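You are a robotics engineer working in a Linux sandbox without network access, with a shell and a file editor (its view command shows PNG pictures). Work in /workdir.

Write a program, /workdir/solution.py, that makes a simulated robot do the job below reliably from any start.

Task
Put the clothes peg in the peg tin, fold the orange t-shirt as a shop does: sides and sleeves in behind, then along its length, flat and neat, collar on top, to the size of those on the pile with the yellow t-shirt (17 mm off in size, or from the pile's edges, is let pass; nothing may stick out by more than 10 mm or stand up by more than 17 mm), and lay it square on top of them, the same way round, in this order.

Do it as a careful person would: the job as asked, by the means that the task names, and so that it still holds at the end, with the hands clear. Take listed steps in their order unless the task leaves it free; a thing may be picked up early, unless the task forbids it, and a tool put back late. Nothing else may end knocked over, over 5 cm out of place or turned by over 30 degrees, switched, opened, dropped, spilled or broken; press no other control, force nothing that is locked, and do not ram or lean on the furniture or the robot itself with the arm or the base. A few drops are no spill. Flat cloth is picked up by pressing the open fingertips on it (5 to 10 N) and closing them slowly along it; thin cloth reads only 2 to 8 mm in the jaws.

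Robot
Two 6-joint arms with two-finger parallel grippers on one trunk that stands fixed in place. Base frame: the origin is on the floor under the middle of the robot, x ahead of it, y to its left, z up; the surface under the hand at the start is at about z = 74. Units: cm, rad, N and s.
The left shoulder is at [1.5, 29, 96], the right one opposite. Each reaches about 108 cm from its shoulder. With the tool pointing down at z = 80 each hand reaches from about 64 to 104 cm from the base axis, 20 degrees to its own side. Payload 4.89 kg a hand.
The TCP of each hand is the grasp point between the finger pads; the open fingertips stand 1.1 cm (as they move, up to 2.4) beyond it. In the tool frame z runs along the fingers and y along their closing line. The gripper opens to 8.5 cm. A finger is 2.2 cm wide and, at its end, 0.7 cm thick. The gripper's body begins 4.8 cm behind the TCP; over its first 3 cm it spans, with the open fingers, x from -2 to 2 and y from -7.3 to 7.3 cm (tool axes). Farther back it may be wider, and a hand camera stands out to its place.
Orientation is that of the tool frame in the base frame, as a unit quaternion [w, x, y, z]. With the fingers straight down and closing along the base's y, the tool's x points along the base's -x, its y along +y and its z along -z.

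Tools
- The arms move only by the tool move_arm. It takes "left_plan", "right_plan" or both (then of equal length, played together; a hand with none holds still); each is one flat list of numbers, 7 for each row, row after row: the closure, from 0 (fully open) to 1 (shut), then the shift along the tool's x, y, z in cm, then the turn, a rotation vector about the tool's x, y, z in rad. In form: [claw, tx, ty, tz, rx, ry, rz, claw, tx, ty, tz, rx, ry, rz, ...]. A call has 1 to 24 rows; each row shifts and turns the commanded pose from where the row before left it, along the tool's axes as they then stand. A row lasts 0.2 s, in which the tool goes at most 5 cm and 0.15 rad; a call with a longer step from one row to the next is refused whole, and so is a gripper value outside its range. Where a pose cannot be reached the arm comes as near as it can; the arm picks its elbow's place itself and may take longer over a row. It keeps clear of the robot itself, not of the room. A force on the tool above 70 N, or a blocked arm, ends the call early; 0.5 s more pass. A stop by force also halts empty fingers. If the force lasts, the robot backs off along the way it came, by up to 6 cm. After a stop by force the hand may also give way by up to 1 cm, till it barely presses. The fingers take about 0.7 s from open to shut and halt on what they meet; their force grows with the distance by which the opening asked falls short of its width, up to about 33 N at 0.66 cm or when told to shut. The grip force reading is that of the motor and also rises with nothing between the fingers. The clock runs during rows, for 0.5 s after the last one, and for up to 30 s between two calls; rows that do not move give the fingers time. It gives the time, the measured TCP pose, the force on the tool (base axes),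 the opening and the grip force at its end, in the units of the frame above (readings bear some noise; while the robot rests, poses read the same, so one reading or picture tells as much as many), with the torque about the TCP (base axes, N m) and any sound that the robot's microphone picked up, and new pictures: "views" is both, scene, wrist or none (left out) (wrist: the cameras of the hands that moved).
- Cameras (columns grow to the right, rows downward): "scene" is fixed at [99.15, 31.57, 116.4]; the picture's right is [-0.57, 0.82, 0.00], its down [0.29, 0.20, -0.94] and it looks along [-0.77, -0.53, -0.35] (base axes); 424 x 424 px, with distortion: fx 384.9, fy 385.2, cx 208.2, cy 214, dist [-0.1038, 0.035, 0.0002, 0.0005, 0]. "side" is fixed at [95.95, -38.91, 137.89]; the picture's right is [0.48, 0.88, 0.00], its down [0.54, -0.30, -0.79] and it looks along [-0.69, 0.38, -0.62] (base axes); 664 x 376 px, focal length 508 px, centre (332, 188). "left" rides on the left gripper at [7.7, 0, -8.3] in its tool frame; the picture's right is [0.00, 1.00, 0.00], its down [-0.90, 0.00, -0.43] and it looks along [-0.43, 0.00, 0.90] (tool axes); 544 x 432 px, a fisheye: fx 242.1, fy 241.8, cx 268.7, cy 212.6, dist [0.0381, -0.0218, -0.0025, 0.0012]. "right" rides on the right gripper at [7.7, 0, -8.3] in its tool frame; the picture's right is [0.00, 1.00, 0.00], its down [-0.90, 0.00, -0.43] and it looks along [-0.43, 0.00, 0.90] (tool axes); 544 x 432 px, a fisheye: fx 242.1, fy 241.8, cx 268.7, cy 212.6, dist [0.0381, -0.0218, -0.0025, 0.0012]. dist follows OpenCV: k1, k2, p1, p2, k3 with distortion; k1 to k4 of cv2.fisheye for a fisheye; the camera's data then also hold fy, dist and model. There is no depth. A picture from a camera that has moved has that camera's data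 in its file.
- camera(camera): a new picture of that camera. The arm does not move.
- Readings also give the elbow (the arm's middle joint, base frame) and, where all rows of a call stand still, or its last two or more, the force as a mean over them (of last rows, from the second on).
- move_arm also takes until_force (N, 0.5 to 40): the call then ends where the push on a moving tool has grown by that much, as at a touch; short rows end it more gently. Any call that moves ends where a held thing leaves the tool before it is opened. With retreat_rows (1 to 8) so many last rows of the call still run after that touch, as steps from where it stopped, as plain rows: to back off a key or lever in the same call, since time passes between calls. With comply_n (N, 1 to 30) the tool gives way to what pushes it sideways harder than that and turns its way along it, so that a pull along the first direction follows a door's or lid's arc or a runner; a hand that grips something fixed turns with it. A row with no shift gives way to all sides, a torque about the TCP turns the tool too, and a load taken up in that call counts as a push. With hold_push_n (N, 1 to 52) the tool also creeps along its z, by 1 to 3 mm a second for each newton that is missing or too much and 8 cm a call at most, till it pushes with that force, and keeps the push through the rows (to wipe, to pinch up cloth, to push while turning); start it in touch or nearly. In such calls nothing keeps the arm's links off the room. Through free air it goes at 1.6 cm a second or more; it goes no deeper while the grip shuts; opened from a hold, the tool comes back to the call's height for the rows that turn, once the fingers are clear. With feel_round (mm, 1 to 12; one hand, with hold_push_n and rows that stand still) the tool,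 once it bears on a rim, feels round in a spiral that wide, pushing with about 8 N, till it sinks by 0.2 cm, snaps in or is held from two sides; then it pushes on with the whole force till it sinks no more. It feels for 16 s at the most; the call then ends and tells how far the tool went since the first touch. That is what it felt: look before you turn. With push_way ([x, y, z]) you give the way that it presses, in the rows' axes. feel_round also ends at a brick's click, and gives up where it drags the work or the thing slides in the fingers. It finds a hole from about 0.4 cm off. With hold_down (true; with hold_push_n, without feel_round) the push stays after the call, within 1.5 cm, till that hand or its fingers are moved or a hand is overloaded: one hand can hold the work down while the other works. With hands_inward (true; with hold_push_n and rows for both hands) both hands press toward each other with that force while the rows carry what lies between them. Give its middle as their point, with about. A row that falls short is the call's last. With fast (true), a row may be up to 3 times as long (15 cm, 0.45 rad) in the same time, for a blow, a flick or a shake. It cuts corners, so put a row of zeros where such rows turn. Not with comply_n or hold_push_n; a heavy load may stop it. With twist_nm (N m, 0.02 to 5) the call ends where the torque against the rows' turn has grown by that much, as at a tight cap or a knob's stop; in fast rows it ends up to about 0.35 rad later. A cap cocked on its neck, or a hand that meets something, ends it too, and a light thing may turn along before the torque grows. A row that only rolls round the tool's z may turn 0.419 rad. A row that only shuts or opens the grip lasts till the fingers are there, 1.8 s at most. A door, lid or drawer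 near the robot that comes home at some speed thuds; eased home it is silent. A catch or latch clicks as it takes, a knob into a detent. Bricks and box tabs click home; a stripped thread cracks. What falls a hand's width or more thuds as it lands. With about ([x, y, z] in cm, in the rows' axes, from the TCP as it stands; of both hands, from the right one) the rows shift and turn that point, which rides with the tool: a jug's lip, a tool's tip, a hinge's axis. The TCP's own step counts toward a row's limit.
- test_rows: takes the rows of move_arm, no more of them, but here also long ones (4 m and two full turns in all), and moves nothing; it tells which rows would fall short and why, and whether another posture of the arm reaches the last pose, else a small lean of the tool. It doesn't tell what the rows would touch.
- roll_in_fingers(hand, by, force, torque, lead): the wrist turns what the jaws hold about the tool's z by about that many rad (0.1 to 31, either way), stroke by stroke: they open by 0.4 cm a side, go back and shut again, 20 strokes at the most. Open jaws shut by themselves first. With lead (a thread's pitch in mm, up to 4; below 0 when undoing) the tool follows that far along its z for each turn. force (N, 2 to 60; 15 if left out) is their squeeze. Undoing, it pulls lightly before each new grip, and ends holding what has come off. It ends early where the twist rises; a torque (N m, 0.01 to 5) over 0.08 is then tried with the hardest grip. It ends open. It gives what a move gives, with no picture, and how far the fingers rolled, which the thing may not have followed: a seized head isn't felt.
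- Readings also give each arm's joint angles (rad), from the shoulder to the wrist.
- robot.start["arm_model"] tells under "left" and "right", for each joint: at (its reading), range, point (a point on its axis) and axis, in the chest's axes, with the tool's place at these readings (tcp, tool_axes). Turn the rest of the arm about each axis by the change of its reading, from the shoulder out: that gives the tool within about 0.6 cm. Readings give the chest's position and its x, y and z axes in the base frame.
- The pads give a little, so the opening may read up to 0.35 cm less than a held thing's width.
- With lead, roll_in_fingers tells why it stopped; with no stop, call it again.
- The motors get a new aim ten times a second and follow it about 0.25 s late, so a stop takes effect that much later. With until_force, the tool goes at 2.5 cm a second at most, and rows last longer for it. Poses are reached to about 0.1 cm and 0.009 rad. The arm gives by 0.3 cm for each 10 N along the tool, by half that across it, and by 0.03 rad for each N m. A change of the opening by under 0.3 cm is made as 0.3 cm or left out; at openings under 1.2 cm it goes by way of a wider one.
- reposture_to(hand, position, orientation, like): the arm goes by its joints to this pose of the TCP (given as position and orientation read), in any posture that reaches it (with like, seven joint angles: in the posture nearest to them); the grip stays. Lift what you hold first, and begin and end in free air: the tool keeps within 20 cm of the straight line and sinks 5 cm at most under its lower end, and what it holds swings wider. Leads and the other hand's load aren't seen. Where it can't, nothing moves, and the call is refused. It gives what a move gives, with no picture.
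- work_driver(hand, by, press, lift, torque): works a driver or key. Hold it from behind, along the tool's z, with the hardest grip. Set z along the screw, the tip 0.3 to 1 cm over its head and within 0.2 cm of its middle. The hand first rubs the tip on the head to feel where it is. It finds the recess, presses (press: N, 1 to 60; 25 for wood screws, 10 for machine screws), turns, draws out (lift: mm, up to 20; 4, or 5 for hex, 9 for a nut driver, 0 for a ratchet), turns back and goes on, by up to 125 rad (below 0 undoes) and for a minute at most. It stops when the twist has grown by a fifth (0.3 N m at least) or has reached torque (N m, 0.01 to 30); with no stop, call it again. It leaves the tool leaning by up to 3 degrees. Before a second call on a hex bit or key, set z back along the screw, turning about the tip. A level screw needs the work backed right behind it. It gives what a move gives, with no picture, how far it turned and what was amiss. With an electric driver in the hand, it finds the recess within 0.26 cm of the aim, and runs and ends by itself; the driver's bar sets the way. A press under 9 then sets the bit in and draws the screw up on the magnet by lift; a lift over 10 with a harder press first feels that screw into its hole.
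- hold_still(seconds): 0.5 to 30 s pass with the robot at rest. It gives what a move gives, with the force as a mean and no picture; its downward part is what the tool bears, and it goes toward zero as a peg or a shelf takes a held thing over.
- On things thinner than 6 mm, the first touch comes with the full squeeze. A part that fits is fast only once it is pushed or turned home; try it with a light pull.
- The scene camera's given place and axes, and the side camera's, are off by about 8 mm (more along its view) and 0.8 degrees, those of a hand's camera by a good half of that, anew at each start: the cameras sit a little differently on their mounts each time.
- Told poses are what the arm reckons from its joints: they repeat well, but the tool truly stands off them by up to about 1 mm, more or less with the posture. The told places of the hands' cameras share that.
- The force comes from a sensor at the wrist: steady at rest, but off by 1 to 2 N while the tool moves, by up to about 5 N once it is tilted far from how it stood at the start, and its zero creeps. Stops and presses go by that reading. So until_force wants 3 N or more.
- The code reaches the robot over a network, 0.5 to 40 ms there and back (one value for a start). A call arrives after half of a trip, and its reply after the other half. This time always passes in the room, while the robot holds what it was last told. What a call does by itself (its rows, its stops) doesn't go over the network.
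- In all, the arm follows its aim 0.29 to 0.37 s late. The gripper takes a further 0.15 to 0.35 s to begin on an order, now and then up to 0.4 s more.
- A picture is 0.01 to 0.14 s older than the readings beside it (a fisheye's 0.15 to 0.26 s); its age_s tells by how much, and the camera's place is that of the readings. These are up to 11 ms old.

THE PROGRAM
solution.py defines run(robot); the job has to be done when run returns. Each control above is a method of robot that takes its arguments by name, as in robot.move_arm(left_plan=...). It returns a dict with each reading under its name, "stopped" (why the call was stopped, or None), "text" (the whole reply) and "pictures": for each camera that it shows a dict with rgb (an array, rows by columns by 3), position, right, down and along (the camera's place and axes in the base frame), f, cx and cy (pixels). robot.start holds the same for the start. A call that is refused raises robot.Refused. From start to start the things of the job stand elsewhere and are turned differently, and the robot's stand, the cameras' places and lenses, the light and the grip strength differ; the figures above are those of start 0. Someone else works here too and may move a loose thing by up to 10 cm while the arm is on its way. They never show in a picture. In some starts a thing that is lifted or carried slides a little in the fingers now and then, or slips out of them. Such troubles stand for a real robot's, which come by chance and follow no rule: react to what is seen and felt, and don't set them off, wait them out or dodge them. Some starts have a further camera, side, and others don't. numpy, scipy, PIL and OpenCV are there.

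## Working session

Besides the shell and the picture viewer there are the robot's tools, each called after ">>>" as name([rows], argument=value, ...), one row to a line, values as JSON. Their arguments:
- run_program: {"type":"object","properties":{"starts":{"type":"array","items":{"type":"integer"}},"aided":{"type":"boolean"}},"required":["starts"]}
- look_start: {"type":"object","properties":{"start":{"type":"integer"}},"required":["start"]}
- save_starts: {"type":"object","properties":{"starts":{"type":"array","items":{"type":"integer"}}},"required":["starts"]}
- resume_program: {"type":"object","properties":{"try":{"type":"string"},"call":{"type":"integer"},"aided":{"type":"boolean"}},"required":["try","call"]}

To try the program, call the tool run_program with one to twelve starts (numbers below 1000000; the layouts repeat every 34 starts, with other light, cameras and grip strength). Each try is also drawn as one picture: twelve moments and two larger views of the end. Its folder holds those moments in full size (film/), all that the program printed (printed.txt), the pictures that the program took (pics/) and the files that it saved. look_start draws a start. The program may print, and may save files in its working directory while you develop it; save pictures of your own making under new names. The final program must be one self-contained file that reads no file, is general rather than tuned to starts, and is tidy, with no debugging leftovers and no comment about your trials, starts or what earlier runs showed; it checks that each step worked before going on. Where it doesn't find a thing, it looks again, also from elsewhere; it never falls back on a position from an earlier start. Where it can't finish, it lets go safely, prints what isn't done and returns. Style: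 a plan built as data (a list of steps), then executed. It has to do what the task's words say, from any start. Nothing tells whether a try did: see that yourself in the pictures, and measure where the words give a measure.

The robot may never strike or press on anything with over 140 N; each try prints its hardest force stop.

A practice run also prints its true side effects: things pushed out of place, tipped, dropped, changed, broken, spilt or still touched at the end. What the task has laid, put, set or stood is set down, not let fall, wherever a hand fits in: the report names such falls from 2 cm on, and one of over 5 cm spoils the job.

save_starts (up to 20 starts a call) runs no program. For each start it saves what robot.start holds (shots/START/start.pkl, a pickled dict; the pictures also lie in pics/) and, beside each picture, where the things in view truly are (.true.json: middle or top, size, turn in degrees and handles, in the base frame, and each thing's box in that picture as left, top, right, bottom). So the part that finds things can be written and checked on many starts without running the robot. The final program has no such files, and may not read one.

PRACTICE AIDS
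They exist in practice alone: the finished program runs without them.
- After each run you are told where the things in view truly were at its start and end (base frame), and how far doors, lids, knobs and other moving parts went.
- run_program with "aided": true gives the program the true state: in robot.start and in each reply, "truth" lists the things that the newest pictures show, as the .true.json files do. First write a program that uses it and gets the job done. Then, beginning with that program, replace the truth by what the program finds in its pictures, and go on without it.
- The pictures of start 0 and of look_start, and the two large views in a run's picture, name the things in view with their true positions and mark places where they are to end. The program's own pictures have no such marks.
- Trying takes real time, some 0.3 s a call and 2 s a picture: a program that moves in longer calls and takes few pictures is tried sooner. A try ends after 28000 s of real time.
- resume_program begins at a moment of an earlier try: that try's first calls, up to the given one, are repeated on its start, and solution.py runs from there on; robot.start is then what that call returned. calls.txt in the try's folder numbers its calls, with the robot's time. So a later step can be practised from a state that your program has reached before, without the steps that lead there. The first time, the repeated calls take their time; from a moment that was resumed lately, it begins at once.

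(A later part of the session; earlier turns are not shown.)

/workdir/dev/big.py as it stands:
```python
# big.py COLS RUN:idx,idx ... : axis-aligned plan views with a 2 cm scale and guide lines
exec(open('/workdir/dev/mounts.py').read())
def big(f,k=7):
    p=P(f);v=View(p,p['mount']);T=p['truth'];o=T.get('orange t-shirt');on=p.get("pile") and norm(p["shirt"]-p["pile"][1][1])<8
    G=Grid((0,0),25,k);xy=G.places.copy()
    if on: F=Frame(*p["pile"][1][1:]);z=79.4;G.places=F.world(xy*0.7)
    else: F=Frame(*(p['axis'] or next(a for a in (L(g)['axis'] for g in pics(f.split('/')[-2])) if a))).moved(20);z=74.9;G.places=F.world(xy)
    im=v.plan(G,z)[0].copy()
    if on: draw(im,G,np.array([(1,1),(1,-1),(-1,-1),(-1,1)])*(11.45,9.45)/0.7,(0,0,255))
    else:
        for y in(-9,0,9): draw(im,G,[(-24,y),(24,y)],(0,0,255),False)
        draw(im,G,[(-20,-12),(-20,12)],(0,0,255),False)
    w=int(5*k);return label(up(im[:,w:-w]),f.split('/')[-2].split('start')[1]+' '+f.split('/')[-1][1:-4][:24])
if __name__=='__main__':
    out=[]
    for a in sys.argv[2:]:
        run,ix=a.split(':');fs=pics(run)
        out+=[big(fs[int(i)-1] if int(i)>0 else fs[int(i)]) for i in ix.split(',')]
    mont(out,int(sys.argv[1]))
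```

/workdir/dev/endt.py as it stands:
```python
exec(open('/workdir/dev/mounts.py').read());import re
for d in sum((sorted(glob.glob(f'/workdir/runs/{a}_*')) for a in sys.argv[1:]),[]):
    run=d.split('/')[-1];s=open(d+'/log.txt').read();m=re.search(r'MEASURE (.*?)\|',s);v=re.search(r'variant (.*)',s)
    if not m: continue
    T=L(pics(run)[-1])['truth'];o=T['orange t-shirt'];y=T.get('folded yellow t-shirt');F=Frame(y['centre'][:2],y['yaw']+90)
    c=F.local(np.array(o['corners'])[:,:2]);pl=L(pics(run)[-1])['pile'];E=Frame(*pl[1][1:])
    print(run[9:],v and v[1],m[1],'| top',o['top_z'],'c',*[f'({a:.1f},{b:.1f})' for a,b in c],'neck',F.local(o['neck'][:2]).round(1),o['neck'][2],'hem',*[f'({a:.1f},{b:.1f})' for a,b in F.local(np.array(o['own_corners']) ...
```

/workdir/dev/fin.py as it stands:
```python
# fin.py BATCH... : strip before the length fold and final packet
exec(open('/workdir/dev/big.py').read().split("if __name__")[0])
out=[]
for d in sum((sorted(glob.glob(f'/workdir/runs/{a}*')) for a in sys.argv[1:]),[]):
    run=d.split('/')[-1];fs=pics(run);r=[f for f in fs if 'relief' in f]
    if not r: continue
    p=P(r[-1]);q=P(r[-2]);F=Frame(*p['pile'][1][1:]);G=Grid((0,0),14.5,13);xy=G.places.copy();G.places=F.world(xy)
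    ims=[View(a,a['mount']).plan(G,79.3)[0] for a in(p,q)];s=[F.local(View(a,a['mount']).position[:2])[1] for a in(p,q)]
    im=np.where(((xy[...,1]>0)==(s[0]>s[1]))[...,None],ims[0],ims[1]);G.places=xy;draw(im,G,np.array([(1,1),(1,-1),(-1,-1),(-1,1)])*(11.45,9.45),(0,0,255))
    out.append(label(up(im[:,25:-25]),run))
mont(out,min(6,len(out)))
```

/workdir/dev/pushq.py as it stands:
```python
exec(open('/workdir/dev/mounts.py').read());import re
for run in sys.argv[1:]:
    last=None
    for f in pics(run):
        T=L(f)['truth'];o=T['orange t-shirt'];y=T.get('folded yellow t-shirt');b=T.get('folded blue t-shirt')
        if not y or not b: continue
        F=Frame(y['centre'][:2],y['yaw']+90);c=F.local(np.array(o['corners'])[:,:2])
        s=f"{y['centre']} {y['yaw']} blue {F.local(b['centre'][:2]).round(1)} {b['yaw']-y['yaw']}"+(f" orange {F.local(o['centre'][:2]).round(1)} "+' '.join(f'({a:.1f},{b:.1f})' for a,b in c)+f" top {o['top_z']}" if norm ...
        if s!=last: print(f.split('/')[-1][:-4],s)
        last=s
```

>>> run_program(starts=[518,539,531,525,535,519,526,542,511,527,538,529], aided=true)

```text
start 518: the program ran to its end; ended at 342 s after 182 calls; force stops 0; side effects: none; picture: runs/052_start518/film.png
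truly, at the start (base frame, cm): clothes peg middle [60.2, 3.3, 74.8], turned -14.0 degrees; peg tin top [61.7, 29.8, 74.4], turned -83.0 degrees; orange t-shirt middle [80.0, -10.3, 77.2], its own corners (two of the hem, then the upper outer ends) [[72.0, -10.1, 74.1], [79.3, -9.9, 74.1], [84.1, -20.5, 74.1], [75.1, -2.2, 74.1]], the middle of its top edge [88.2, -13.2, 74.5], 21% lying open; peg tin middle [61.7, 29.8, 76.0], turned -83.0 degrees; mug middle [85.0, 53.0, 80.7], turned -70.0 degrees; folded yellow t-shirt middle [85.2, 18.2, 77.1], turned -82.0 degrees; folded blue t-shirt middle [86.3, 19.2, 75.0], turned -85.0 degrees
truly, at the end (base frame, cm): clothes peg middle [61.6, 30.0, 75.2], turned -38.0 degrees; peg tin top [61.7, 29.8, 74.4], turned -83.0 degrees; orange t-shirt middle [83.8, 18.0, 79.6], its own corners (two of the hem, then the upper outer ends) [[92.6, 21.2, 78.4], [94.2, 16.6, 78.6], [85.6, 23.4, 79.3], [84.9, 12.6, 80.0]], the middle of its top edge [95.8, 19.1, 78.3], 25% lying open; folded yellow t-shirt middle [85.1, 18.2, 77.1], turned -82.0 degrees; folded blue t-shirt middle [86.3, 19.2, 75.0], turned -85.0 degrees; mug middle [85.0, 53.0, 80.7], turned -70.0 degrees; kettle switch middle [99.3, 52.3, 79.8], turned to 0.0 degrees (shut 0.0, open 14.0); peg tin middle [61.7, 29.8, 76.0], turned -83.0 degrees; kettle lid middle [109.1, 57.5, 97.5], turned to -0.0 degrees (shut 0.0, open 82.0); kettle middle [109.0, 54.7, 87.4], turned -90.0 degrees; kettle base middle [109.0, 57.8, 77.1], turned -90.0 degrees
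truly, parts that move: kettle switch turns from 0 (shut) to 14 (open) degrees: 0 at the start, 0 to 0 on the way, 0 at the end; kettle lid turns from 0 (shut) to 82 (open) degrees: -0 at the start, -0 to -0 on the way, -0 at the end
Done.
x -11.2..11.1 y -8.8..8.8 size 22.3x17.6
relief [81.1, 81.3, 81.4]

start 539: the program ran to its end; ended at 354 s after 195 calls; force stops 0; side effects: none; picture: runs/052_start539/film.png
truly, at the start (base frame, cm): clothes peg middle [52.2, -3.3, 74.8], turned 176.0 degrees; peg tin top [52.1, 8.4, 74.4], turned -115.0 degrees; orange t-shirt middle [61.7, -31.7, 77.2], its own corners (two of the hem, then the upper outer ends) [[53.8, -30.9, 74.1], [61.0, -31.2, 74.1], [65.0, -42.2, 74.1], [57.4, -23.3, 74.1]], the middle of its top edge [69.6, -35.2, 74.5], 21% lying open; peg tin middle [52.1, 8.4, 76.0], turned -115.0 degrees; mug middle [75.0, 33.0, 80.7], turned -70.0 degrees; folded yellow t-shirt middle [81.7, -2.1, 77.1], turned -61.0 degrees; folded blue t-shirt middle [82.3, -1.6, 75.0], turned -63.0 degrees
truly, at the end (base frame, cm): clothes peg middle [52.5, 8.6, 75.2], turned -161.0 degrees; peg tin top [52.1, 8.4, 74.4], turned -115.0 degrees; orange t-shirt middle [80.9, -1.8, 79.5], its own corners (two of the hem, then the upper outer ends) [[84.9, 4.9, 78.5], [88.9, 0.2, 78.6], [81.3, 3.2, 79.1], [85.2, -1.2, 80.6]], the middle of its top edge [92.1, 3.6, 78.1], 30% lying open; folded yellow t-shirt middle [81.5, -1.8, 77.1], turned -59.0 degrees; folded blue t-shirt middle [82.3, -1.6, 75.0], turned -63.0 degrees; mug middle [75.0, 49.0, 80.7], turned -120.0 degrees; mug middle [75.0, 33.0, 80.7], turned -70.0 degrees; kettle switch middle [89.3, 32.3, 79.8], turned to 0.0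 degrees (shut 0.0, open 14.0); peg tin middle [52.1, 8.4, 76.0], turned -115.0 degrees; kettle lid middle [99.0, 37.5, 97.5], turned to -0.0 degrees (shut 0.0, open 82.0); kettle middle [99.0, 34.7, 87.4], turned -90.0 degrees; kettle base middle [99.0, 37.8, 77.1], turned -90.0 degrees
truly, parts that move: kettle switch turns from 0 (shut) to 14 (open) degrees: 0 at the start, 0 to 0 on the way, 0 at the end; kettle lid turns from 0 (shut) to 82 (open) degrees: -0 at the start, -0 to -0 on the way, -0 at the end
Done.
x -10.8..12.4 y -9.8..10.5 size 23.2x20.3
relief [80.6, 81.1, 81.1]

start 531: the program ran to its end; ended at 416 s after 238 calls; force stops 0; side effects: none; picture: runs/052_start531/film.png
truly, at the start (base frame, cm): clothes peg middle [45.2, -6.9, 74.8], turned 49.0 degrees; peg tin top [37.3, 9.0, 74.4], turned -85.0 degrees; orange t-shirt middle [45.4, -35.4, 77.2], its own corners (two of the hem, then the upper outer ends) [[38.3, -38.9, 74.1], [44.6, -35.4, 74.1], [53.8, -42.6, 74.1], [37.3, -30.5, 74.1]], the middle of its top edge [54.0, -34.2, 74.5], 21% lying open; mug middle [60.0, 33.0, 80.7], turned -70.0 degrees; peg tin middle [37.3, 9.0, 76.0], turned -85.0 degrees; folded yellow t-shirt middle [68.1, -7.5, 77.1], turned -98.0 degrees; folded blue t-shirt middle [69.1, -7.8, 75.0], turned -100.0 degrees; kettle switch middle [74.3, 32.3, 79.8], turned to 0.0 degrees (shut 0.0, open 14.0); kettle lid middle [84.1, 37.5, 97.5], turned to -0.0 degrees (shut 0.0, open 82.0); miniature television middle [63.5, -66.0, 76.7], turned -86.0 degrees; miniature fireplace middle [79.2, -64.0, 81.5], turned -84.0 degrees; miniature window shade middle [71.3, -64.0, 75.4], turned -88.0 degrees; kettle middle [84.0, 34.7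, 87.4], turned -90.0 degrees
truly, at the end (base frame, cm): clothes peg middle [37.3, 9.0, 75.2], turned -40.0 degrees; peg tin top [37.3, 9.0, 74.4], turned -85.0 degrees; orange t-shirt middle [48.4, -38.3, 75.5], its own corners (two of the hem, then the upper outer ends) [[36.6, -37.6, 74.8], [40.3, -42.5, 74.3], [48.1, -42.9, 75.3], [48.3, -37.6, 74.5]], the middle of its top edge [38.6, -43.2, 74.2], 26% lying open; peg tin middle [37.3, 9.0, 76.0], turned -85.0 degrees; mug middle [60.0, 33.0, 80.7], turned -70.0 degrees; miniature canvas middle [63.5, -75.5, 75.3], turned -90.0 degrees; miniature television middle [63.5, -66.0, 76.7], turned -86.0 degrees; miniature cabinet middle [71.5, -78.0, 76.8], turned -86.0 degrees; kettle switch middle [74.3, 32.3, 79.8], turned to 0.0 degrees (shut 0.0, open 14.0); miniature window shade middle [71.3, -64.0, 75.4], turned -88.0 degrees; folded blue t-shirt middle [68.8, -4.1, 75.0], turned -86.0 degrees; kettle lid middle [84.1, 37.5, 97.5], turned to -0.0 degrees (shut 0.0, open 82.0); folded yellow t-shirt middle [67.5, -9.0, 77.1], turned -85.0 degrees; miniature bookshelf middle [78.8, -79.0, 75.4], turned -90.0 degrees; miniature fireplace middle [79.2, -64.0, 81.5], turned -84.0 degrees
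truly, parts that move: kettle switch turns from 0 (shut) to 14 (open) degrees: 0 at the start, 0 to 0 on the way, 0 at the end; kettle lid turns from 0 (shut) to 82 (open) degrees: -0 at the start, -0 to -0 on the way, -0 at the end
Could not fold the left side in: the fingers did not get the cloth.
Could not fold the left side in: the fingers did not get the cloth.
Could not fold the left side in: the fingers did not get the cloth.
Could not fold the shirt along its length: the result is not as it should be.
Not done: fold the shirt along its length; bring the pile within reach; lay the shirt on the pile; have the shirt lie flat and square.

start 525: the program ran to its end; ended at 387 s after 194 calls; force stops 0; side effects: none; picture: runs/052_start525/film.png
truly, at the start (base frame, cm): clothes peg middle [73.4, 30.8, 74.8], turned -98.0 degrees; peg tin top [60.6, 38.6, 74.4], turned -80.0 degrees; orange t-shirt middle [73.3, 5.9, 77.2], its own corners (two of the hem, then the upper outer ends) [[65.3, 6.1, 74.1], [72.6, 6.3, 74.1], [77.4, -4.3, 74.1], [68.4, 14.0, 74.1]], the middle of its top edge [81.4, 3.0, 74.5], 21% lying open; peg tin middle [60.6, 38.6, 76.0], turned -80.0 degrees
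truly, at the end (base frame, cm): clothes peg middle [60.9, 38.6, 75.2], turned -36.0 degrees; peg tin top [60.6, 38.6, 74.4], turned -80.0 degrees; orange t-shirt middle [89.2, 23.4, 79.4], its own corners (two of the hem, then the upper outer ends) [[98.0, 27.2, 78.4], [97.9, 20.0, 78.6], [94.6, 27.6, 79.1], [94.3, 19.0, 80.6]], the middle of its top edge [101.2, 23.6, 77.8], 27% lying open; folded yellow t-shirt middle [88.9, 23.7, 77.1], turned -83.0 degrees; folded blue t-shirt middle [89.4, 24.4, 75.0], turned -85.0 degrees; kettle switch middle [99.3, 62.3, 79.8], turned to 0.0 degrees (shut 0.0, open 14.0); peg tin middle [60.6, 38.6, 76.0], turned -80.0 degrees; mug middle [85.0, 63.0, 80.7], turned -70.0 degrees; kettle lid middle [109.1, 67.5, 97.5], turned to -0.0 degrees (shut 0.0, open 82.0); kettle middle [109.0, 64.7, 87.4], turned -90.0 degrees; miniature television middle [88.5, -36.0, 76.7], turned -86.0 degrees
truly, parts that move: kettle switch turns from 0 (shut) to 14 (open) degrees: 0 at the start, 0 to 0 on the way, 0 at the end; kettle lid turns from 0 (shut) to 82 (open) degrees: -0 at the start, -0 to -0 on the way, -0 at the end
Done.
x -10.9..12.4 y -11.1..9.1 size 23.3x20.2
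relief [80.5, 81.0, 82.4]

start 535: the program ran to its end; ended at 446 s after 232 calls; force stops 0; side effects: none; picture: runs/052_start535/film.png
truly, at the start (base frame, cm): clothes peg middle [67.9, 29.9, 74.8], turned -46.0 degrees; peg tin top [63.8, 49.3, 74.4], turned -92.0 degrees; orange t-shirt middle [70.2, 14.8, 77.2], its own corners (two of the hem, then the upper outer ends) [[62.6, 12.4, 74.1], [69.4, 15.0, 74.1], [77.4, 6.4, 74.1], [62.9, 20.9, 74.1]], the middle of its top edge [78.8, 14.7, 74.5], 20% lying open; peg tin middle [63.8, 49.3, 76.0], turned -92.0 degrees
truly, at the end (base frame, cm): clothes peg middle [63.6, 49.2, 75.2], turned -46.0 degrees; peg tin top [63.8, 49.3, 74.4], turned -92.0 degrees; orange t-shirt middle [88.3, 34.3, 79.6], its own corners (two of the hem, then the upper outer ends) [[101.1, 37.8, 78.1], [96.2, 28.8, 79.2], [91.1, 35.1, 78.7], [91.3, 30.8, 80.7]], the middle of its top edge [98.9, 29.2, 78.2], 28% lying open; folded yellow t-shirt middle [88.8, 34.6, 77.1], turned -107.0 degrees; folded blue t-shirt middle [89.3, 34.3, 75.0], turned -110.0 degrees; kettle switch middle [99.3, 72.3, 79.8], turned to 0.0 degrees (shut 0.0, open 14.0); peg tin middle [63.8, 49.3, 76.0], turned -92.0 degrees; mug middle [85.0, 73.0, 80.7], turned -70.0 degrees; kettle middle [109.0, 74.7, 87.4], turned -90.0 degrees; kettle lid middle [109.1, 77.5, 97.5], turned to -0.0 degrees (shut 0.0, open 82.0); miniature television middle [88.5, -26.0, 76.7], turned -86.0 degrees; kettle base middle [109.0, 77.8, 77.1], turned -90.0 degrees
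truly, parts that move: kettle switch turns from 0 (shut) to 14 (open) degrees: 0 at the start, 0 to 0 on the way, 0 at the end; kettle lid turns from 0 (shut) to 82 (open) degrees: -0 at the start, -0 to -0 on the way, -0 at the end
Could not bring the pile within reach: the result is not as it should be.
Could not have the shirt lie flat and square: the result is not as it should be.
Not done: have the shirt lie flat and square.
x -11.1..11.7 y -11.2..9.3 size 22.8x20.6
relief [80.8, 81.2, 81.3]

start 519: the program ran to its end; ended at 338 s after 184 calls; force stops 0; side effects: none; picture: runs/052_start519/film.png
truly, at the start (base frame, cm): clothes peg middle [47.4, -5.6, 74.8], turned 46.0 degrees; peg tin top [43.5, 12.9, 74.4], turned -103.0 degrees; orange t-shirt middle [46.5, -23.8, 77.2], its own corners (two of the hem, then the upper outer ends) [[38.9, -26.0, 74.1], [45.8, -23.6, 74.1], [53.5, -32.4, 74.1], [39.5, -17.5, 74.1]], the middle of its top edge [55.2, -24.2, 74.5], 21% lying open; peg tin middle [43.5, 12.9, 76.0], turned -103.0 degrees; folded yellow t-shirt middle [66.8, 0.5, 77.1], turned -105.0 degrees; folded blue t-shirt middle [67.7, 0.5, 75.0], turned -107.0 degrees; mug middle [65.0, 38.0, 80.7], turned -70.0 degrees; miniature television middle [68.5, -61.0, 76.7], turned -86.0 degrees; kettle switch middle [79.3, 37.3, 79.8], turned to 0.0 degrees (shut 0.0, open 14.0); miniature window shade middle [76.3, -59.0, 75.4], turned -88.0 degrees; miniature fireplace middle [84.2, -59.0, 81.5], turned -84.0 degrees; miniature canvas middle [68.5, -70.5, 75.3], turned -90.0 degrees
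truly, at the end (base frame, cm): clothes peg middle [43.9, 12.7, 75.2], turned -58.0 degrees; peg tin top [43.5, 12.9, 74.4], turned -103.0 degrees; orange t-shirt middle [66.0, 1.1, 79.5], its own corners (two of the hem, then the upper outer ends) [[75.6, 3.6, 78.5], [73.6, -4.3, 78.4], [70.4, 3.2, 78.9], [70.2, 3.1, 80.6]], the middle of its top edge [76.8, -3.7, 78.3], 28% lying open; folded yellow t-shirt middle [66.8, 0.5, 77.1], turned -105.0 degrees; folded blue t-shirt middle [67.7, 0.5, 75.0], turned -107.0 degrees; peg tin middle [43.5, 12.9, 76.0], turned -103.0 degrees; kettle switch middle [79.3, 37.3, 79.8], turned to 0.0 degrees (shut 0.0, open 14.0); mug middle [65.0, 38.0, 80.7], turned -70.0 degrees; kettle middle [89.0, 39.7, 87.4], turned -90.0 degrees; kettle lid middle [89.0, 42.5, 97.5], turned to -0.0 degrees (shut 0.0, open 82.0); miniature television middle [68.5, -61.0, 76.7], turned -86.0 degrees; miniature window shade middle [76.3, -59.0, 75.4], turned -88.0 degrees; miniature fireplace middle [84.2, -59.0, 81.5], turned -84.0 degrees
truly, parts that move: kettle switch turns from 0 (shut) to 14 (open) degrees: 0 at the start, 0 to 0 on the way, 0 at the end; kettle lid turns from 0 (shut) to 82 (open) degrees: -0 at the start, -0 to -0 on the way, -0 at the end
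Done.
x -10.6..11.4 y -9.9..9.8 size 22.0x19.7
relief [80.6, 81.1, 81.3]

start 526: the program ran to its end; ended at 332 s after 177 calls; force stops 0; side effects: none; picture: runs/052_start526/film.png
truly, at the start (base frame, cm): clothes peg middle [61.2, -1.9, 74.8], turned 22.0 degrees; peg tin top [56.3, 14.9, 74.4], turned -102.0 degrees; orange t-shirt middle [70.0, -20.2, 77.2], its own corners (two of the hem, then the upper outer ends) [[62.7, -23.4, 74.1], [69.2, -20.1, 74.1], [78.0, -27.7, 74.1], [62.1, -14.9, 74.1]], the middle of its top edge [78.6, -19.4, 74.5], 20% lying open; peg tin middle [56.3, 14.9, 76.0], turned -102.0 degrees; miniature television middle [83.5, -61.0, 76.7], turned -86.0 degrees; miniature window shade middle [91.3, -59.0, 75.4], turned -88.0 degrees; miniature fireplace middle [99.2, -59.0, 81.5], turned -84.0 degrees; mug middle [80.0, 38.0, 80.7], turned -70.0 degrees
truly, at the end (base frame, cm): clothes peg middle [56.6, 14.3, 75.2], turned -56.0 degrees; peg tin top [56.3, 14.9, 74.4], turned -102.0 degrees; orange t-shirt middle [86.0, -0.2, 79.4], its own corners (two of the hem, then the upper outer ends) [[96.6, 1.9, 78.7], [94.3, -4.4, 78.4], [87.7, 4.3, 79.4], [90.2, -3.2, 79.9]], the middle of its top edge [97.0, -6.6, 78.3], 29% lying open; folded yellow t-shirt middle [87.3, -0.4, 77.1], turned -103.0 degrees; folded blue t-shirt middle [88.3, -0.4, 75.0], turned -106.0 degrees; mug middle [80.0, 38.0, 80.7], turned -70.0 degrees; mug middle [80.0, 54.0, 80.7], turned -120.0 degrees; teaspoon middle [79.0, 66.0, 76.7], turned 170.0 degrees; peg tin middle [56.3, 14.9, 76.0], turned -102.0 degrees; kettle switch middle [94.3, 37.3, 79.8], turned to 0.0 degrees (shut 0.0, open 14.0); kettle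 lid middle [104.1, 42.5, 97.5], turned to -0.0 degrees (shut 0.0, open 82.0)
truly, parts that move: kettle switch turns from 0 (shut) to 14 (open) degrees: 0 at the start, 0 to 0 on the way, 0 at the end; kettle lid turns from 0 (shut) to 82 (open) degrees: -0 at the start, -0 to -0 on the way, -0 at the end
Done.
x -11.8..11.6 y -10.4..9.5 size 23.4x19.9
relief [80.2, 80.6, 80.7]

start 542: the program ran to its end; ended at 356 s after 187 calls; force stops 0; side effects: none; picture: runs/052_start542/film.png
truly, at the start (base frame, cm): clothes peg middle [67.9, 12.8, 74.8], turned -9.0 degrees; peg tin top [65.1, 25.2, 74.4], turned -87.0 degrees; orange t-shirt middle [82.3, -13.0, 77.2], its own corners (two of the hem, then the upper outer ends) [[74.5, -11.7, 74.1], [81.7, -12.5, 74.1], [84.9, -23.8, 74.1], [78.7, -4.3, 74.1]], the middle of its top edge [90.0, -17.1, 74.5], 21% lying open; peg tin middle [65.1, 25.2, 76.0], turned -87.0 degrees; miniature television middle [93.5, -51.0, 76.7], turned -86.0 degrees; folded yellow t-shirt middle [88.2, 18.2, 77.1], turned -98.0 degrees
truly, at the end (base frame, cm): clothes peg middle [65.2, 25.2, 75.2], turned -42.0 degrees; peg tin top [65.1, 25.2, 74.4], turned -87.0 degrees; orange t-shirt middle [86.8, 18.0, 79.5], its own corners (two of the hem, then the upper outer ends) [[97.5, 22.0, 78.9], [94.4, 13.8, 78.5], [91.6, 19.8, 79.1], [88.7, 12.2, 80.3]], the middle of its top edge [97.9, 14.9, 78.3], 28% lying open; folded yellow t-shirt middle [88.2, 18.2, 77.1], turned -98.0 degrees; folded blue t-shirt middle [89.2, 17.8, 75.0], turned -100.0 degrees; mug middle [90.0, 48.0, 80.7], turned -70.0 degrees; kettle switch middle [104.3, 47.3, 79.8], turned to 0.0 degrees (shut 0.0, open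 14.0); peg tin middle [65.1, 25.2, 76.0], turned -87.0 degrees; kettle lid middle [114.0, 52.5, 97.5], turned to -0.0 degrees (shut 0.0, open 82.0); kettle middle [114.0, 49.7, 87.4], turned -90.0 degrees; kettle base middle [114.0, 52.8, 77.1], turned -90.0 degrees; mug middle [90.0, 64.0, 80.7], turned -120.0 degrees
truly, parts that move: kettle switch turns from 0 (shut) to 14 (open) degrees: 0 at the start, 0 to 0 on the way, 0 at the end; kettle lid turns from 0 (shut) to 82 (open) degrees: -0 at the start, -0 to -0 on the way, -0 at the end
Done.
x -11.4..10.7 y -10.1..9.7 size 22.2x19.8
relief [80.7, 81.3, 81.4]

start 511: the program ran to its end; ended at 336 s after 182 calls; force stops 0; side effects: none; picture: runs/052_start511/film.png
truly, at the start (base frame, cm): clothes peg middle [36.3, 7.1, 74.8], turned -117.0 degrees; peg tin top [37.7, 25.9, 74.4], turned -91.0 degrees; orange t-shirt middle [52.2, -10.3, 77.2], its own corners (two of the hem, then the upper outer ends) [[44.3, -9.2, 74.1], [51.6, -9.9, 74.1], [55.1, -21.0, 74.1], [48.3, -1.7, 74.1]], the middle of its top edge [59.9, -14.2, 74.5], 21% lying open; mug middle [60.0, 48.0, 80.7], turned -70.0 degrees; folded yellow t-shirt middle [60.9, 12.7, 77.1], turned -62.0 degrees; peg tin middle [37.7, 25.9, 76.0], turned -91.0 degrees; folded blue t-shirt middle [61.5, 13.2, 75.0], turned -64.0 degrees; miniature fireplace middle [79.2, -49.0, 81.5], turned -84.0 degrees; miniature television middle [63.5, -51.0, 76.7], turned -86.0 degrees; miniature window shade middle [71.3, -49.0, 75.4], turned -88.0 degrees; kettle switch middle [74.3, 47.3, 79.8], turned to 0.0 degrees (shut 0.0, open 14.0); kettle lid middle [84.1, 52.5, 97.5], turned to -0.0 degrees (shut 0.0, open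 82.0)
truly, at the end (base frame, cm): clothes peg middle [37.3, 26.1, 75.2], turned 135.0 degrees; peg tin top [37.7, 25.9, 74.4], turned -91.0 degrees; orange t-shirt middle [60.4, 12.6, 79.7], its own corners (two of the hem, then the upper outer ends) [[65.4, 19.9, 78.6], [66.9, 11.6, 78.3], [61.1, 16.1, 79.6], [67.2, 11.4, 80.4]], the middle of its top edge [71.8, 18.2, 77.4], 28% lying open; folded yellow t-shirt middle [60.9, 12.7, 77.1], turned -62.0 degrees; folded blue t-shirt middle [61.5, 13.2, 75.0], turned -64.0 degrees; peg tin middle [37.7, 25.9, 76.0], turned -91.0 degrees; kettle switch middle [74.3, 47.3, 79.8], turned to 0.0 degrees (shut 0.0, open 14.0); mug middle [60.0, 48.0, 80.7], turned -70.0 degrees; kettle lid middle [84.1, 52.5, 97.5], turned to -0.0 degrees (shut 0.0, open 82.0); kettle middle [84.0, 49.7, 87.4], turned -90.0 degrees; miniature television middle [63.5, -51.0, 76.7], turned -86.0 degrees; kettle base middle [84.0, 52.8, 77.1], turned -90.0 degrees; miniature window shade middle [71.3, -49.0, 75.4], turned -88.0 degrees
truly, parts that move: kettle switch turns from 0 (shut) to 14 (open) degrees: 0 at the start, 0 to 0 on the way, 0 at the end; kettle lid turns from 0 (shut) to 82 (open) degrees: -0 at the start, -0 to -0 on the way, -0 at the end
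Done.
x -11.0..12.3 y -9.7..9.7 size 23.3x19.4
relief [80.7, 81.3, 81.4]

start 527: the program ran to its end; ended at 343 s after 185 calls; force stops 0; side effects: none; picture: runs/052_start527/film.png
truly, at the start (base frame, cm): clothes peg middle [47.0, -8.2, 74.8], turned 47.0 degrees; peg tin top [49.4, 13.5, 74.4], turned -88.0 degrees; orange t-shirt middle [51.3, -21.6, 77.2], its own corners (two of the hem, then the upper outer ends) [[43.5, -22.9, 74.1], [50.6, -21.3, 74.1], [57.3, -30.9, 74.1], [45.0, -14.6, 74.1]], the middle of its top edge [59.9, -23.0, 74.5], 20% lying open; peg tin middle [49.4, 13.5, 76.0], turned -88.0 degrees; miniature television middle [73.5, -61.0, 76.7], turned -86.0 degrees; folded yellow t-shirt middle [74.2, 2.0, 77.1], turned -89.0 degrees; miniature window shade middle [81.3, -59.0, 75.4], turned -88.0 degrees; folded blue t-shirt middle [75.2, 2.4, 75.0], turned -92.0 degrees; miniature fireplace middle [89.2, -59.0, 81.5], turned -84.0 degrees; miniature canvas middle [73.5, -70.5, 75.3], turned -90.0 degrees; miniature cabinet middle [81.5, -73.0, 76.8], turned -86.0 degrees; mug middle [70.0, 38.0, 80.7], turned -70.0 degrees; miniature window wall middle [97.4, -66.5, 82.1], turned -90.0 degrees
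truly, at the end (base frame, cm): clothes peg middle [49.4, 13.3, 75.2], turned -44.0 degrees; peg tin top [49.4, 13.5, 74.4], turned -88.0 degrees; orange t-shirt middle [73.3, 3.0, 79.6], its own corners (two of the hem, then the upper outer ends) [[81.2, 6.2, 78.8], [82.5, -0.1, 78.5], [74.6, 8.9, 79.3], [74.9, 4.7, 80.9]], the middle of its top edge [85.3, 3.0, 78.3], 26% lying open; folded yellow t-shirt middle [74.2, 2.0, 77.1], turned -89.0 degrees; folded blue t-shirt middle [75.2, 2.4, 75.0], turned -92.0 degrees; kettle switch middle [84.3, 37.3, 79.8], turned to 0.0 degrees (shut 0.0, open 14.0); peg tin middle [49.4, 13.5, 76.0], turned -88.0 degrees; mug middle [70.0, 38.0, 80.7], turned -70.0 degrees; kettle lid middle [94.0, 42.5, 97.5], turned to -0.0 degrees (shut 0.0, open 82.0); kettle middle [94.0, 39.7, 87.4], turned -90.0 degrees; miniature television middle [73.5, -61.0, 76.7], turned -86.0 degrees; kettle base middle [94.0, 42.8, 77.1], turned -90.0 degrees; miniature window shade middle [81.3, -59.0, 75.4], turned -88.0 degrees; miniature fireplace middle [89.2, -59.0, 81.5], turned -84.0 degrees
truly, parts that move: kettle switch turns from 0 (shut) to 14 (open) degrees: 0 at the start, 0 to 0 on the way, 0 at the end; kettle lid turns from 0 (shut) to 82 (open) degrees: -0 at the start, -0 to -0 on the way, -0 at the end
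Done.
x -11.4..11.6 y -7.7..10.8 size 23.0x18.5
relief [80.8, 81.1, 81.1]

start 538: the program ran to its end; ended at 330 s after 181 calls; force stops 0; side effects: none; picture: runs/052_start538/film.png
truly, at the start (base frame, cm): clothes peg middle [50.0, -6.4, 74.8], turned 28.0 degrees; peg tin top [51.8, 12.5, 74.4], turned -4.0 degrees; orange t-shirt middle [66.2, -19.0, 77.2], its own corners (two of the hem, then the upper outer ends) [[58.3, -19.3, 74.1], [65.6, -18.7, 74.1], [70.9, -29.0, 74.1], [61.0, -11.2, 74.1]], the middle of its top edge [74.5, -21.5, 74.5], 21% lying open; peg tin middle [51.8, 12.5, 76.0], turned -4.0 degrees; mug middle [75.0, 38.0, 80.7], turned -70.0 degrees; folded yellow t-shirt middle [81.8, 3.2, 77.1], turned -71.0 degrees; miniature television middle [78.5, -61.0, 76.7], turned -86.0 degrees; folded blue t-shirt middle [82.7, 4.2, 75.0], turned -74.0 degrees; miniature window shade middle [86.3, -59.0, 75.4], turned -88.0 degrees
truly, at the end (base frame, cm): clothes peg middle [51.9, 12.3, 75.2], turned -48.0 degrees; peg tin top [51.8, 12.5, 74.4], turned -4.0 degrees; orange t-shirt middle [81.3, 2.9, 79.6], its own corners (two of the hem, then the upper outer ends) [[87.3, 8.4, 78.4], [89.1, 3.2, 78.4], [82.4, 5.5, 79.8], [87.0, 2.1, 80.6]], the middle of its top edge [93.1, 6.3, 78.3], 28% lying open; folded yellow t-shirt middle [81.8, 3.2, 77.1], turned -71.0 degrees; folded blue t-shirt middle [82.7, 4.2, 75.0], turned -74.0 degrees; kettle switch middle [89.3, 37.3, 79.8], turned to 0.0 degrees (shut 0.0, open 14.0); mug middle [75.0, 38.0, 80.7], turned -70.0 degrees; kettle lid middle [99.0, 42.5, 97.5], turned to -0.0 degrees (shut 0.0, open 82.0); kettle middle [99.0, 39.7, 87.4], turned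 -90.0 degrees; peg tin middle [51.8, 12.5, 76.0], turned -4.0 degrees; kettle base middle [99.0, 42.8, 77.1], turned -90.0 degrees; miniature television middle [78.5, -61.0, 76.7], turned -86.0 degrees
truly, parts that move: kettle switch turns from 0 (shut) to 14 (open) degrees: 0 at the start, 0 to 0 on the way, 0 at the end; kettle lid turns from 0 (shut) to 82 (open) degrees: -0 at the start, -0 to -0 on the way, -0 at the end
Done.
x -11.0..12.1 y -10.1..9.6 size 23.2x19.8
relief [80.6, 80.9, 81.0]

start 529: the program ran to its end; ended at 356 s after 193 calls; force stops 0; side effects: none; picture: runs/052_start529/film.png
truly, at the start (base frame, cm): clothes peg middle [51.2, -9.4, 74.8], turned 22.0 degrees; peg tin top [54.3, 15.3, 74.4], turned -86.0 degrees; orange t-shirt middle [71.0, -25.6, 77.2], its own corners (two of the hem, then the upper outer ends) [[63.1, -25.6, 74.1], [70.4, -25.2, 74.1], [75.5, -35.7, 74.1], [66.0, -17.6, 74.1]], the middle of its top edge [79.3, -28.3, 74.5], 21% lying open; peg tin middle [54.3, 15.3, 76.0], turned -86.0 degrees; folded yellow t-shirt middle [81.4, -2.8, 77.1], turned -101.0 degrees; folded blue t-shirt middle [82.3, -3.0, 75.0], turned -104.0 degrees; mug middle [75.0, 38.0, 80.7], turned -70.0 degrees
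truly, at the end (base frame, cm): clothes peg middle [54.5, 15.3, 75.2], turned -39.0 degrees; peg tin top [54.3, 15.3, 74.4], turned -86.0 degrees; orange t-shirt middle [81.6, 0.0, 79.5], its own corners (two of the hem, then the upper outer ends) [[89.8, 3.5, 79.2], [87.8, -3.3, 79.2], [83.2, 4.2, 79.4], [88.1, 2.6, 80.7]], the middle of its top edge [92.7, -4.7, 78.3], 27% lying open; folded yellow t-shirt middle [81.7, -2.1, 77.1], turned -96.0 degrees; folded blue t-shirt middle [82.5, -2.8, 75.0], turned -102.0 degrees; mug middle [75.0, 38.0, 80.7], turned -70.0 degrees; mug middle [75.0, 54.0, 80.7], turned -120.0 degrees; teaspoon middle [74.0, 66.0, 76.7], turned 170.0 degrees; kettle lid middle [99.1, 42.5, 97.5], turned to -0.0 degrees (shut 0.0, open 82.0); peg tin middle [54.3, 15.3, 76.0], turned -86.0 degrees; kettle switch middle [89.3, 37.3, 79.8], turned to 0.0 degrees (shut 0.0, open 14.0); kettle middle [99.0, 39.7, 87.4], turned -90.0 degrees
truly, parts that move: kettle switch turns from 0 (shut) to 14 (open) degrees: 0 at the start, 0 to 0 on the way, 0 at the end; kettle lid turns from 0 (shut) to 82 (open) degrees: -0 at the start, -0 to -0 on the way, -0 at the end
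Could not have the shirt lie flat and square: the result is not as it should be.
Not done: have the shirt lie flat and square.
x -11.0..12.5 y -8.2..11.5 size 23.5x19.8
relief [81.0, 81.4, 81.6]
```

```bash
cd /workdir; python3 dev/fin.py 052; cp dev/m.jpg dev/m1.jpg; python3 dev/wid.py 052; python3 dev/endt.py 052; for r in runs/052_*; do echo $r $(grep -E "^\s*\[[0-9]+\] .* (stretch_out|lay_by_hem)" $r/log.txt | awk '{print substr($3,1,3)}' | tr '\n' ' '); done; python3 dev/pushq.py 052_start531 052_start529 052_start539
```

```text
511 v None sleeves 23.9 23.2 | strip 15.1 15.4 16.4 16.7 16.8 16.8 16.1 15.4 | pile 19.0 19.3 18.0 17.6 16.8 | off  0.0  0.5  1.1 | lean [0. 4.]
518 v None sleeves 25.4 22.8 | strip 14.1 14.8 15.5 16.0 16.3 16.3 16.1 15.1 | pile 15.1 17.7 16.9 17.1 16.9 | off -0.7 -0.3  0.3 | lean [11. 50.]
519 v None sleeves 18.1 23.2 | strip 17.9 17.3 17.4 17.4 17.4 16.4 15.4 14.4 | pile 19.0 19.1 19.1 19.0 19.1 | off -0.3  0.1  0.1 | lean [0. 0.]
525 v None sleeves 23.7 24.2 | strip 16.6 16.7 15.7 16.1 16.2 16.2 15.5 14.5 | pile 19.0 18.8 17.3 17.4 16.8 | off -1.1 -0.8  0.1 | lean [ 6. 50.]
526 v None sleeves 20.4 25.5 | strip 16.7 16.8 17.3 16.9 16.8 16.9 16.1 15.1 | pile 19.0 19.3 19.3 19.0 17.9 | off -0.7 -0.2  0.3 | lean [32. 23.]
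527 v None sleeves 17.4 22.9 | strip 17.0 17.0 16.7 16.2 16.1 15.7 15.4 14.9 | pile 17.8 18.3 17.5 16.9 16.3 | off  1.6  1.4  0.8 | lean [3. 6.]
529 v None sleeves 18.9 24.8 | strip 17.1 17.2 17.1 17.0 16.4 16.4 16.2 14.8 | pile 19.0 19.2 18.5 18.5 17.7 | off  1.6  1.8  1.7 | lean [21. 16.]
535 v None sleeves 23.3 23.5 | strip 16.7 16.9 16.7 15.9 16.1 15.7 15.3 14.3 | pile 20.3 20.2 18.9 16.7 16.4 | off -1.4 -1.2 -0.9 | lean [13. 54.]
538 v None sleeves 20.5 22.2 | strip 16.8 16.8 15.8 16.1 16.5 16.3 16.0 15.0 | pile 19.8 19.5 18.2 17.6 17.4 | off -0.3 -0.1  0.3 | lean [ 7. 28.]
539 v None sleeves 20.2 24.7 | strip 17.8 17.8 17.8 17.6 16.9 16.4 15.7 14.4 | pile 20.0 20.0 19.3 19.2 18.6 | off  0.3  0.2  0.0 | lean [12. 26.]
542 v None sleeves 23.9 24.2 | strip 15.9 16.3 16.8 17.2 16.9 16.0 15.5 14.2 | pile 19.4 19.8 19.5 18.4 17.8 | off -0.3 -0.3 -0.4 | lean [22. 48.]
511 None x -11.0..12.3 y -9.7..9.7 size 23.3x19.4  | top 81.8 c (-9.3,9.0) (-10.2,-6.9) (9.7,-9.5) (10.3,9.2) neck [12.2 -0.3] 77.4 hem (7.4,4.2) (4.8,-3.8) est [-0.1  0.1] 1
518 None x -11.2..11.1 y -8.8..8.8 size 22.3x17.6  | top 81.5 c (-10.6,8.1) (-10.6,-7.6) (11.7,-5.9) (11.6,4.8) neck [10.7 -0.6] 78.3 hem (7.8,1.9) (8.8,-2.9) est [0.1 0.1] 1
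519 None x -10.6..11.4 y -9.9..9.8 size 22.0x19.7  | top 81.7 c (-10.1,-9.1) (11.6,-6.3) (9.2,8.2) (-10.2,9.4) neck [10.7 -1.5] 78.3 hem (7.7,5.3) (7.8,-2.9) est [ 0.1 -0. ] 1
525 None x -10.9..12.4 y -11.1..9.1 size 23.3x20.2  | top 81.5 c (-9.2,8.3) (-9.6,-7.4) (10.3,-10.3) (10.8,8.3) neck [12.2 -1.6] 77.8 hem (9.5,2.4) (8.5,-4.8) est [0.6 0.2] 4
526 None x -11.8..11.6 y -10.4..9.5 size 23.4x19.9  | top 81.4 c (-11.3,-8.5) (10.5,-9.4) (10.1,8.0) (-9.8,8.7) neck [10.8 -3.9] 78.3 hem (8.5,4.3) (7.7,-2.3) est [-0.1  0.1] 0
527 None x -11.4..11.6 y -7.7..10.8 size 23.0x18.5  | top 81.6 c (-10.8,7.6) (-9.6,-7.4) (12.5,-4.5) (7.8,10.9) neck [11.1  0.8] 78.3 hem (7.1,4.1) (8.3,-2.2) est [ 0. -0.] 1
529 None x -11.0..12.5 y -8.2..11.5 size 23.5x19.8  | top 81.8 c (-10.7,-6.8) (11.7,-6.9) (10.3,10.0) (-9.0,9.2) neck [11.2 -1.4] 78.3 hem (7.5,6.4) (6.2,-0.6) est [-0.   0.2] 1
535 None x -11.1..11.7 y -11.2..9.3 size 22.8x20.6  | top 81.9 c (-10.3,-7.7) (9.3,-10.8) (10.1,8.7) (-8.8,7.9) neck [11.2 -2.2] 78.2 hem (10.8,6.7) (8.8,-3.4) est [0.2 0.5] -4
538 None x -11.0..12.1 y -10.1..9.6 size 23.2x19.8  | top 81.5 c (-10.4,8.0) (-10.2,-7.8) (10.3,-9.3) (10.5,7.3) neck [11.7 -0.7] 78.3 hem (6.9,3.1) (6.9,-2.4) est [0.  0.1] 1
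539 None x -10.8..12.4 y -9.8..10.5 size 23.2x20.3  | top 81.6 c (-9.5,8.5) (-10.0,-9.1) (11.1,-8.7) (10.1,9.9) neck [11.9 -0.8] 78.1 hem (6.4,4.0) (7.4,-2.1) est [ 0. -0.] 1
542 None x -11.4..10.7 y -10.1..9.7 size 22.2x19.8  | top 81.7 c (-11.2,-8.2) (9.4,-10.0) (7.8,9.5) (-10.4,7.7) neck [10.1 -1.9] 78.3 hem (8.7,5.1) (6.8,-3.5) est [-0.2 -0.1] 2
runs/052_start511 str lay
runs/052_start518 str lay
runs/052_start519 str lay
runs/052_start525 str lay
runs/052_start526 str lay
runs/052_start527 str lay
runs/052_start529 str lay
runs/052_start531 str lay lay
runs/052_start535 str lay lay
runs/052_start538 str lay
runs/052_start539 str lay
runs/052_start542 str lay
p01_survey_l [68.1, -7.5, 77.1] -98.0 blue [ 1.  -0.2] -2.0
p18_spread_shir_r [68.1, -7.4, 77.1] -97.0 blue [ 1.  -0.3] -3.0
p22_fold_side_r [67.3, -9.0, 77.1] -90.0 blue [2.2 1.2] -8.0
p24_fold_side_r [66.9, -9.6, 77.1] -85.0 blue [2.8 1.6] -12.0
p25_fold_side_r [67.3, -8.9, 77.1] -84.0 blue [2.2 4.4] -3.0
p26__r [67.5, -9.0, 77.1] -85.0 blue [1.7 4.8] -1.0
p01_survey_l [81.4, -2.8, 77.1] -101.0 blue [ 0.9 -0. ] -3.0
p17_spread_shir_r [81.7, -2.1, 77.1] -96.0 blue [ 0.9 -0.6] -6.0
p28__r [81.7, -2.1, 77.1] -96.0 blue [ 0.9 -0.6] -6.0 orange [-0.6  1.9] (-11.1,-6.7) (11.4,-7.2) (9.6,10.4) (-8.5,10.1) top 82.2
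p31_pat_flat-relief_r [81.7, -2.1, 77.1] -96.0 blue [ 0.9 -0.6] -6.0 orange [-0.3  2.1] (-10.7,-6.8) (11.7,-6.9) (10.3,10.0) (-9.0,9.2) top 81.8
p01_survey_l [81.7, -2.1, 77.1] -61.0 blue [0.8 0.1] -2.0
p19__r [81.5, -1.8, 77.1] -59.0 blue [ 0.8 -0.2] -4.0
p28__r [81.5, -1.8, 77.1] -59.0 blue [ 0.8 -0.2] -4.0 orange [-0.6  0.2] (-9.8,8.4) (-10.0,-9.1) (10.9,-9.0) (10.1,9.6) top 81.8
p31_pat_flat-relief_r [81.5, -1.8, 77.1] -59.0 blue [ 0.8 -0.2] -4.0 orange [-0.5  0.3] (-9.5,8.5) (-10.0,-9.1) (11.1,-8.7) (10.1,9.9) top 81.6
```

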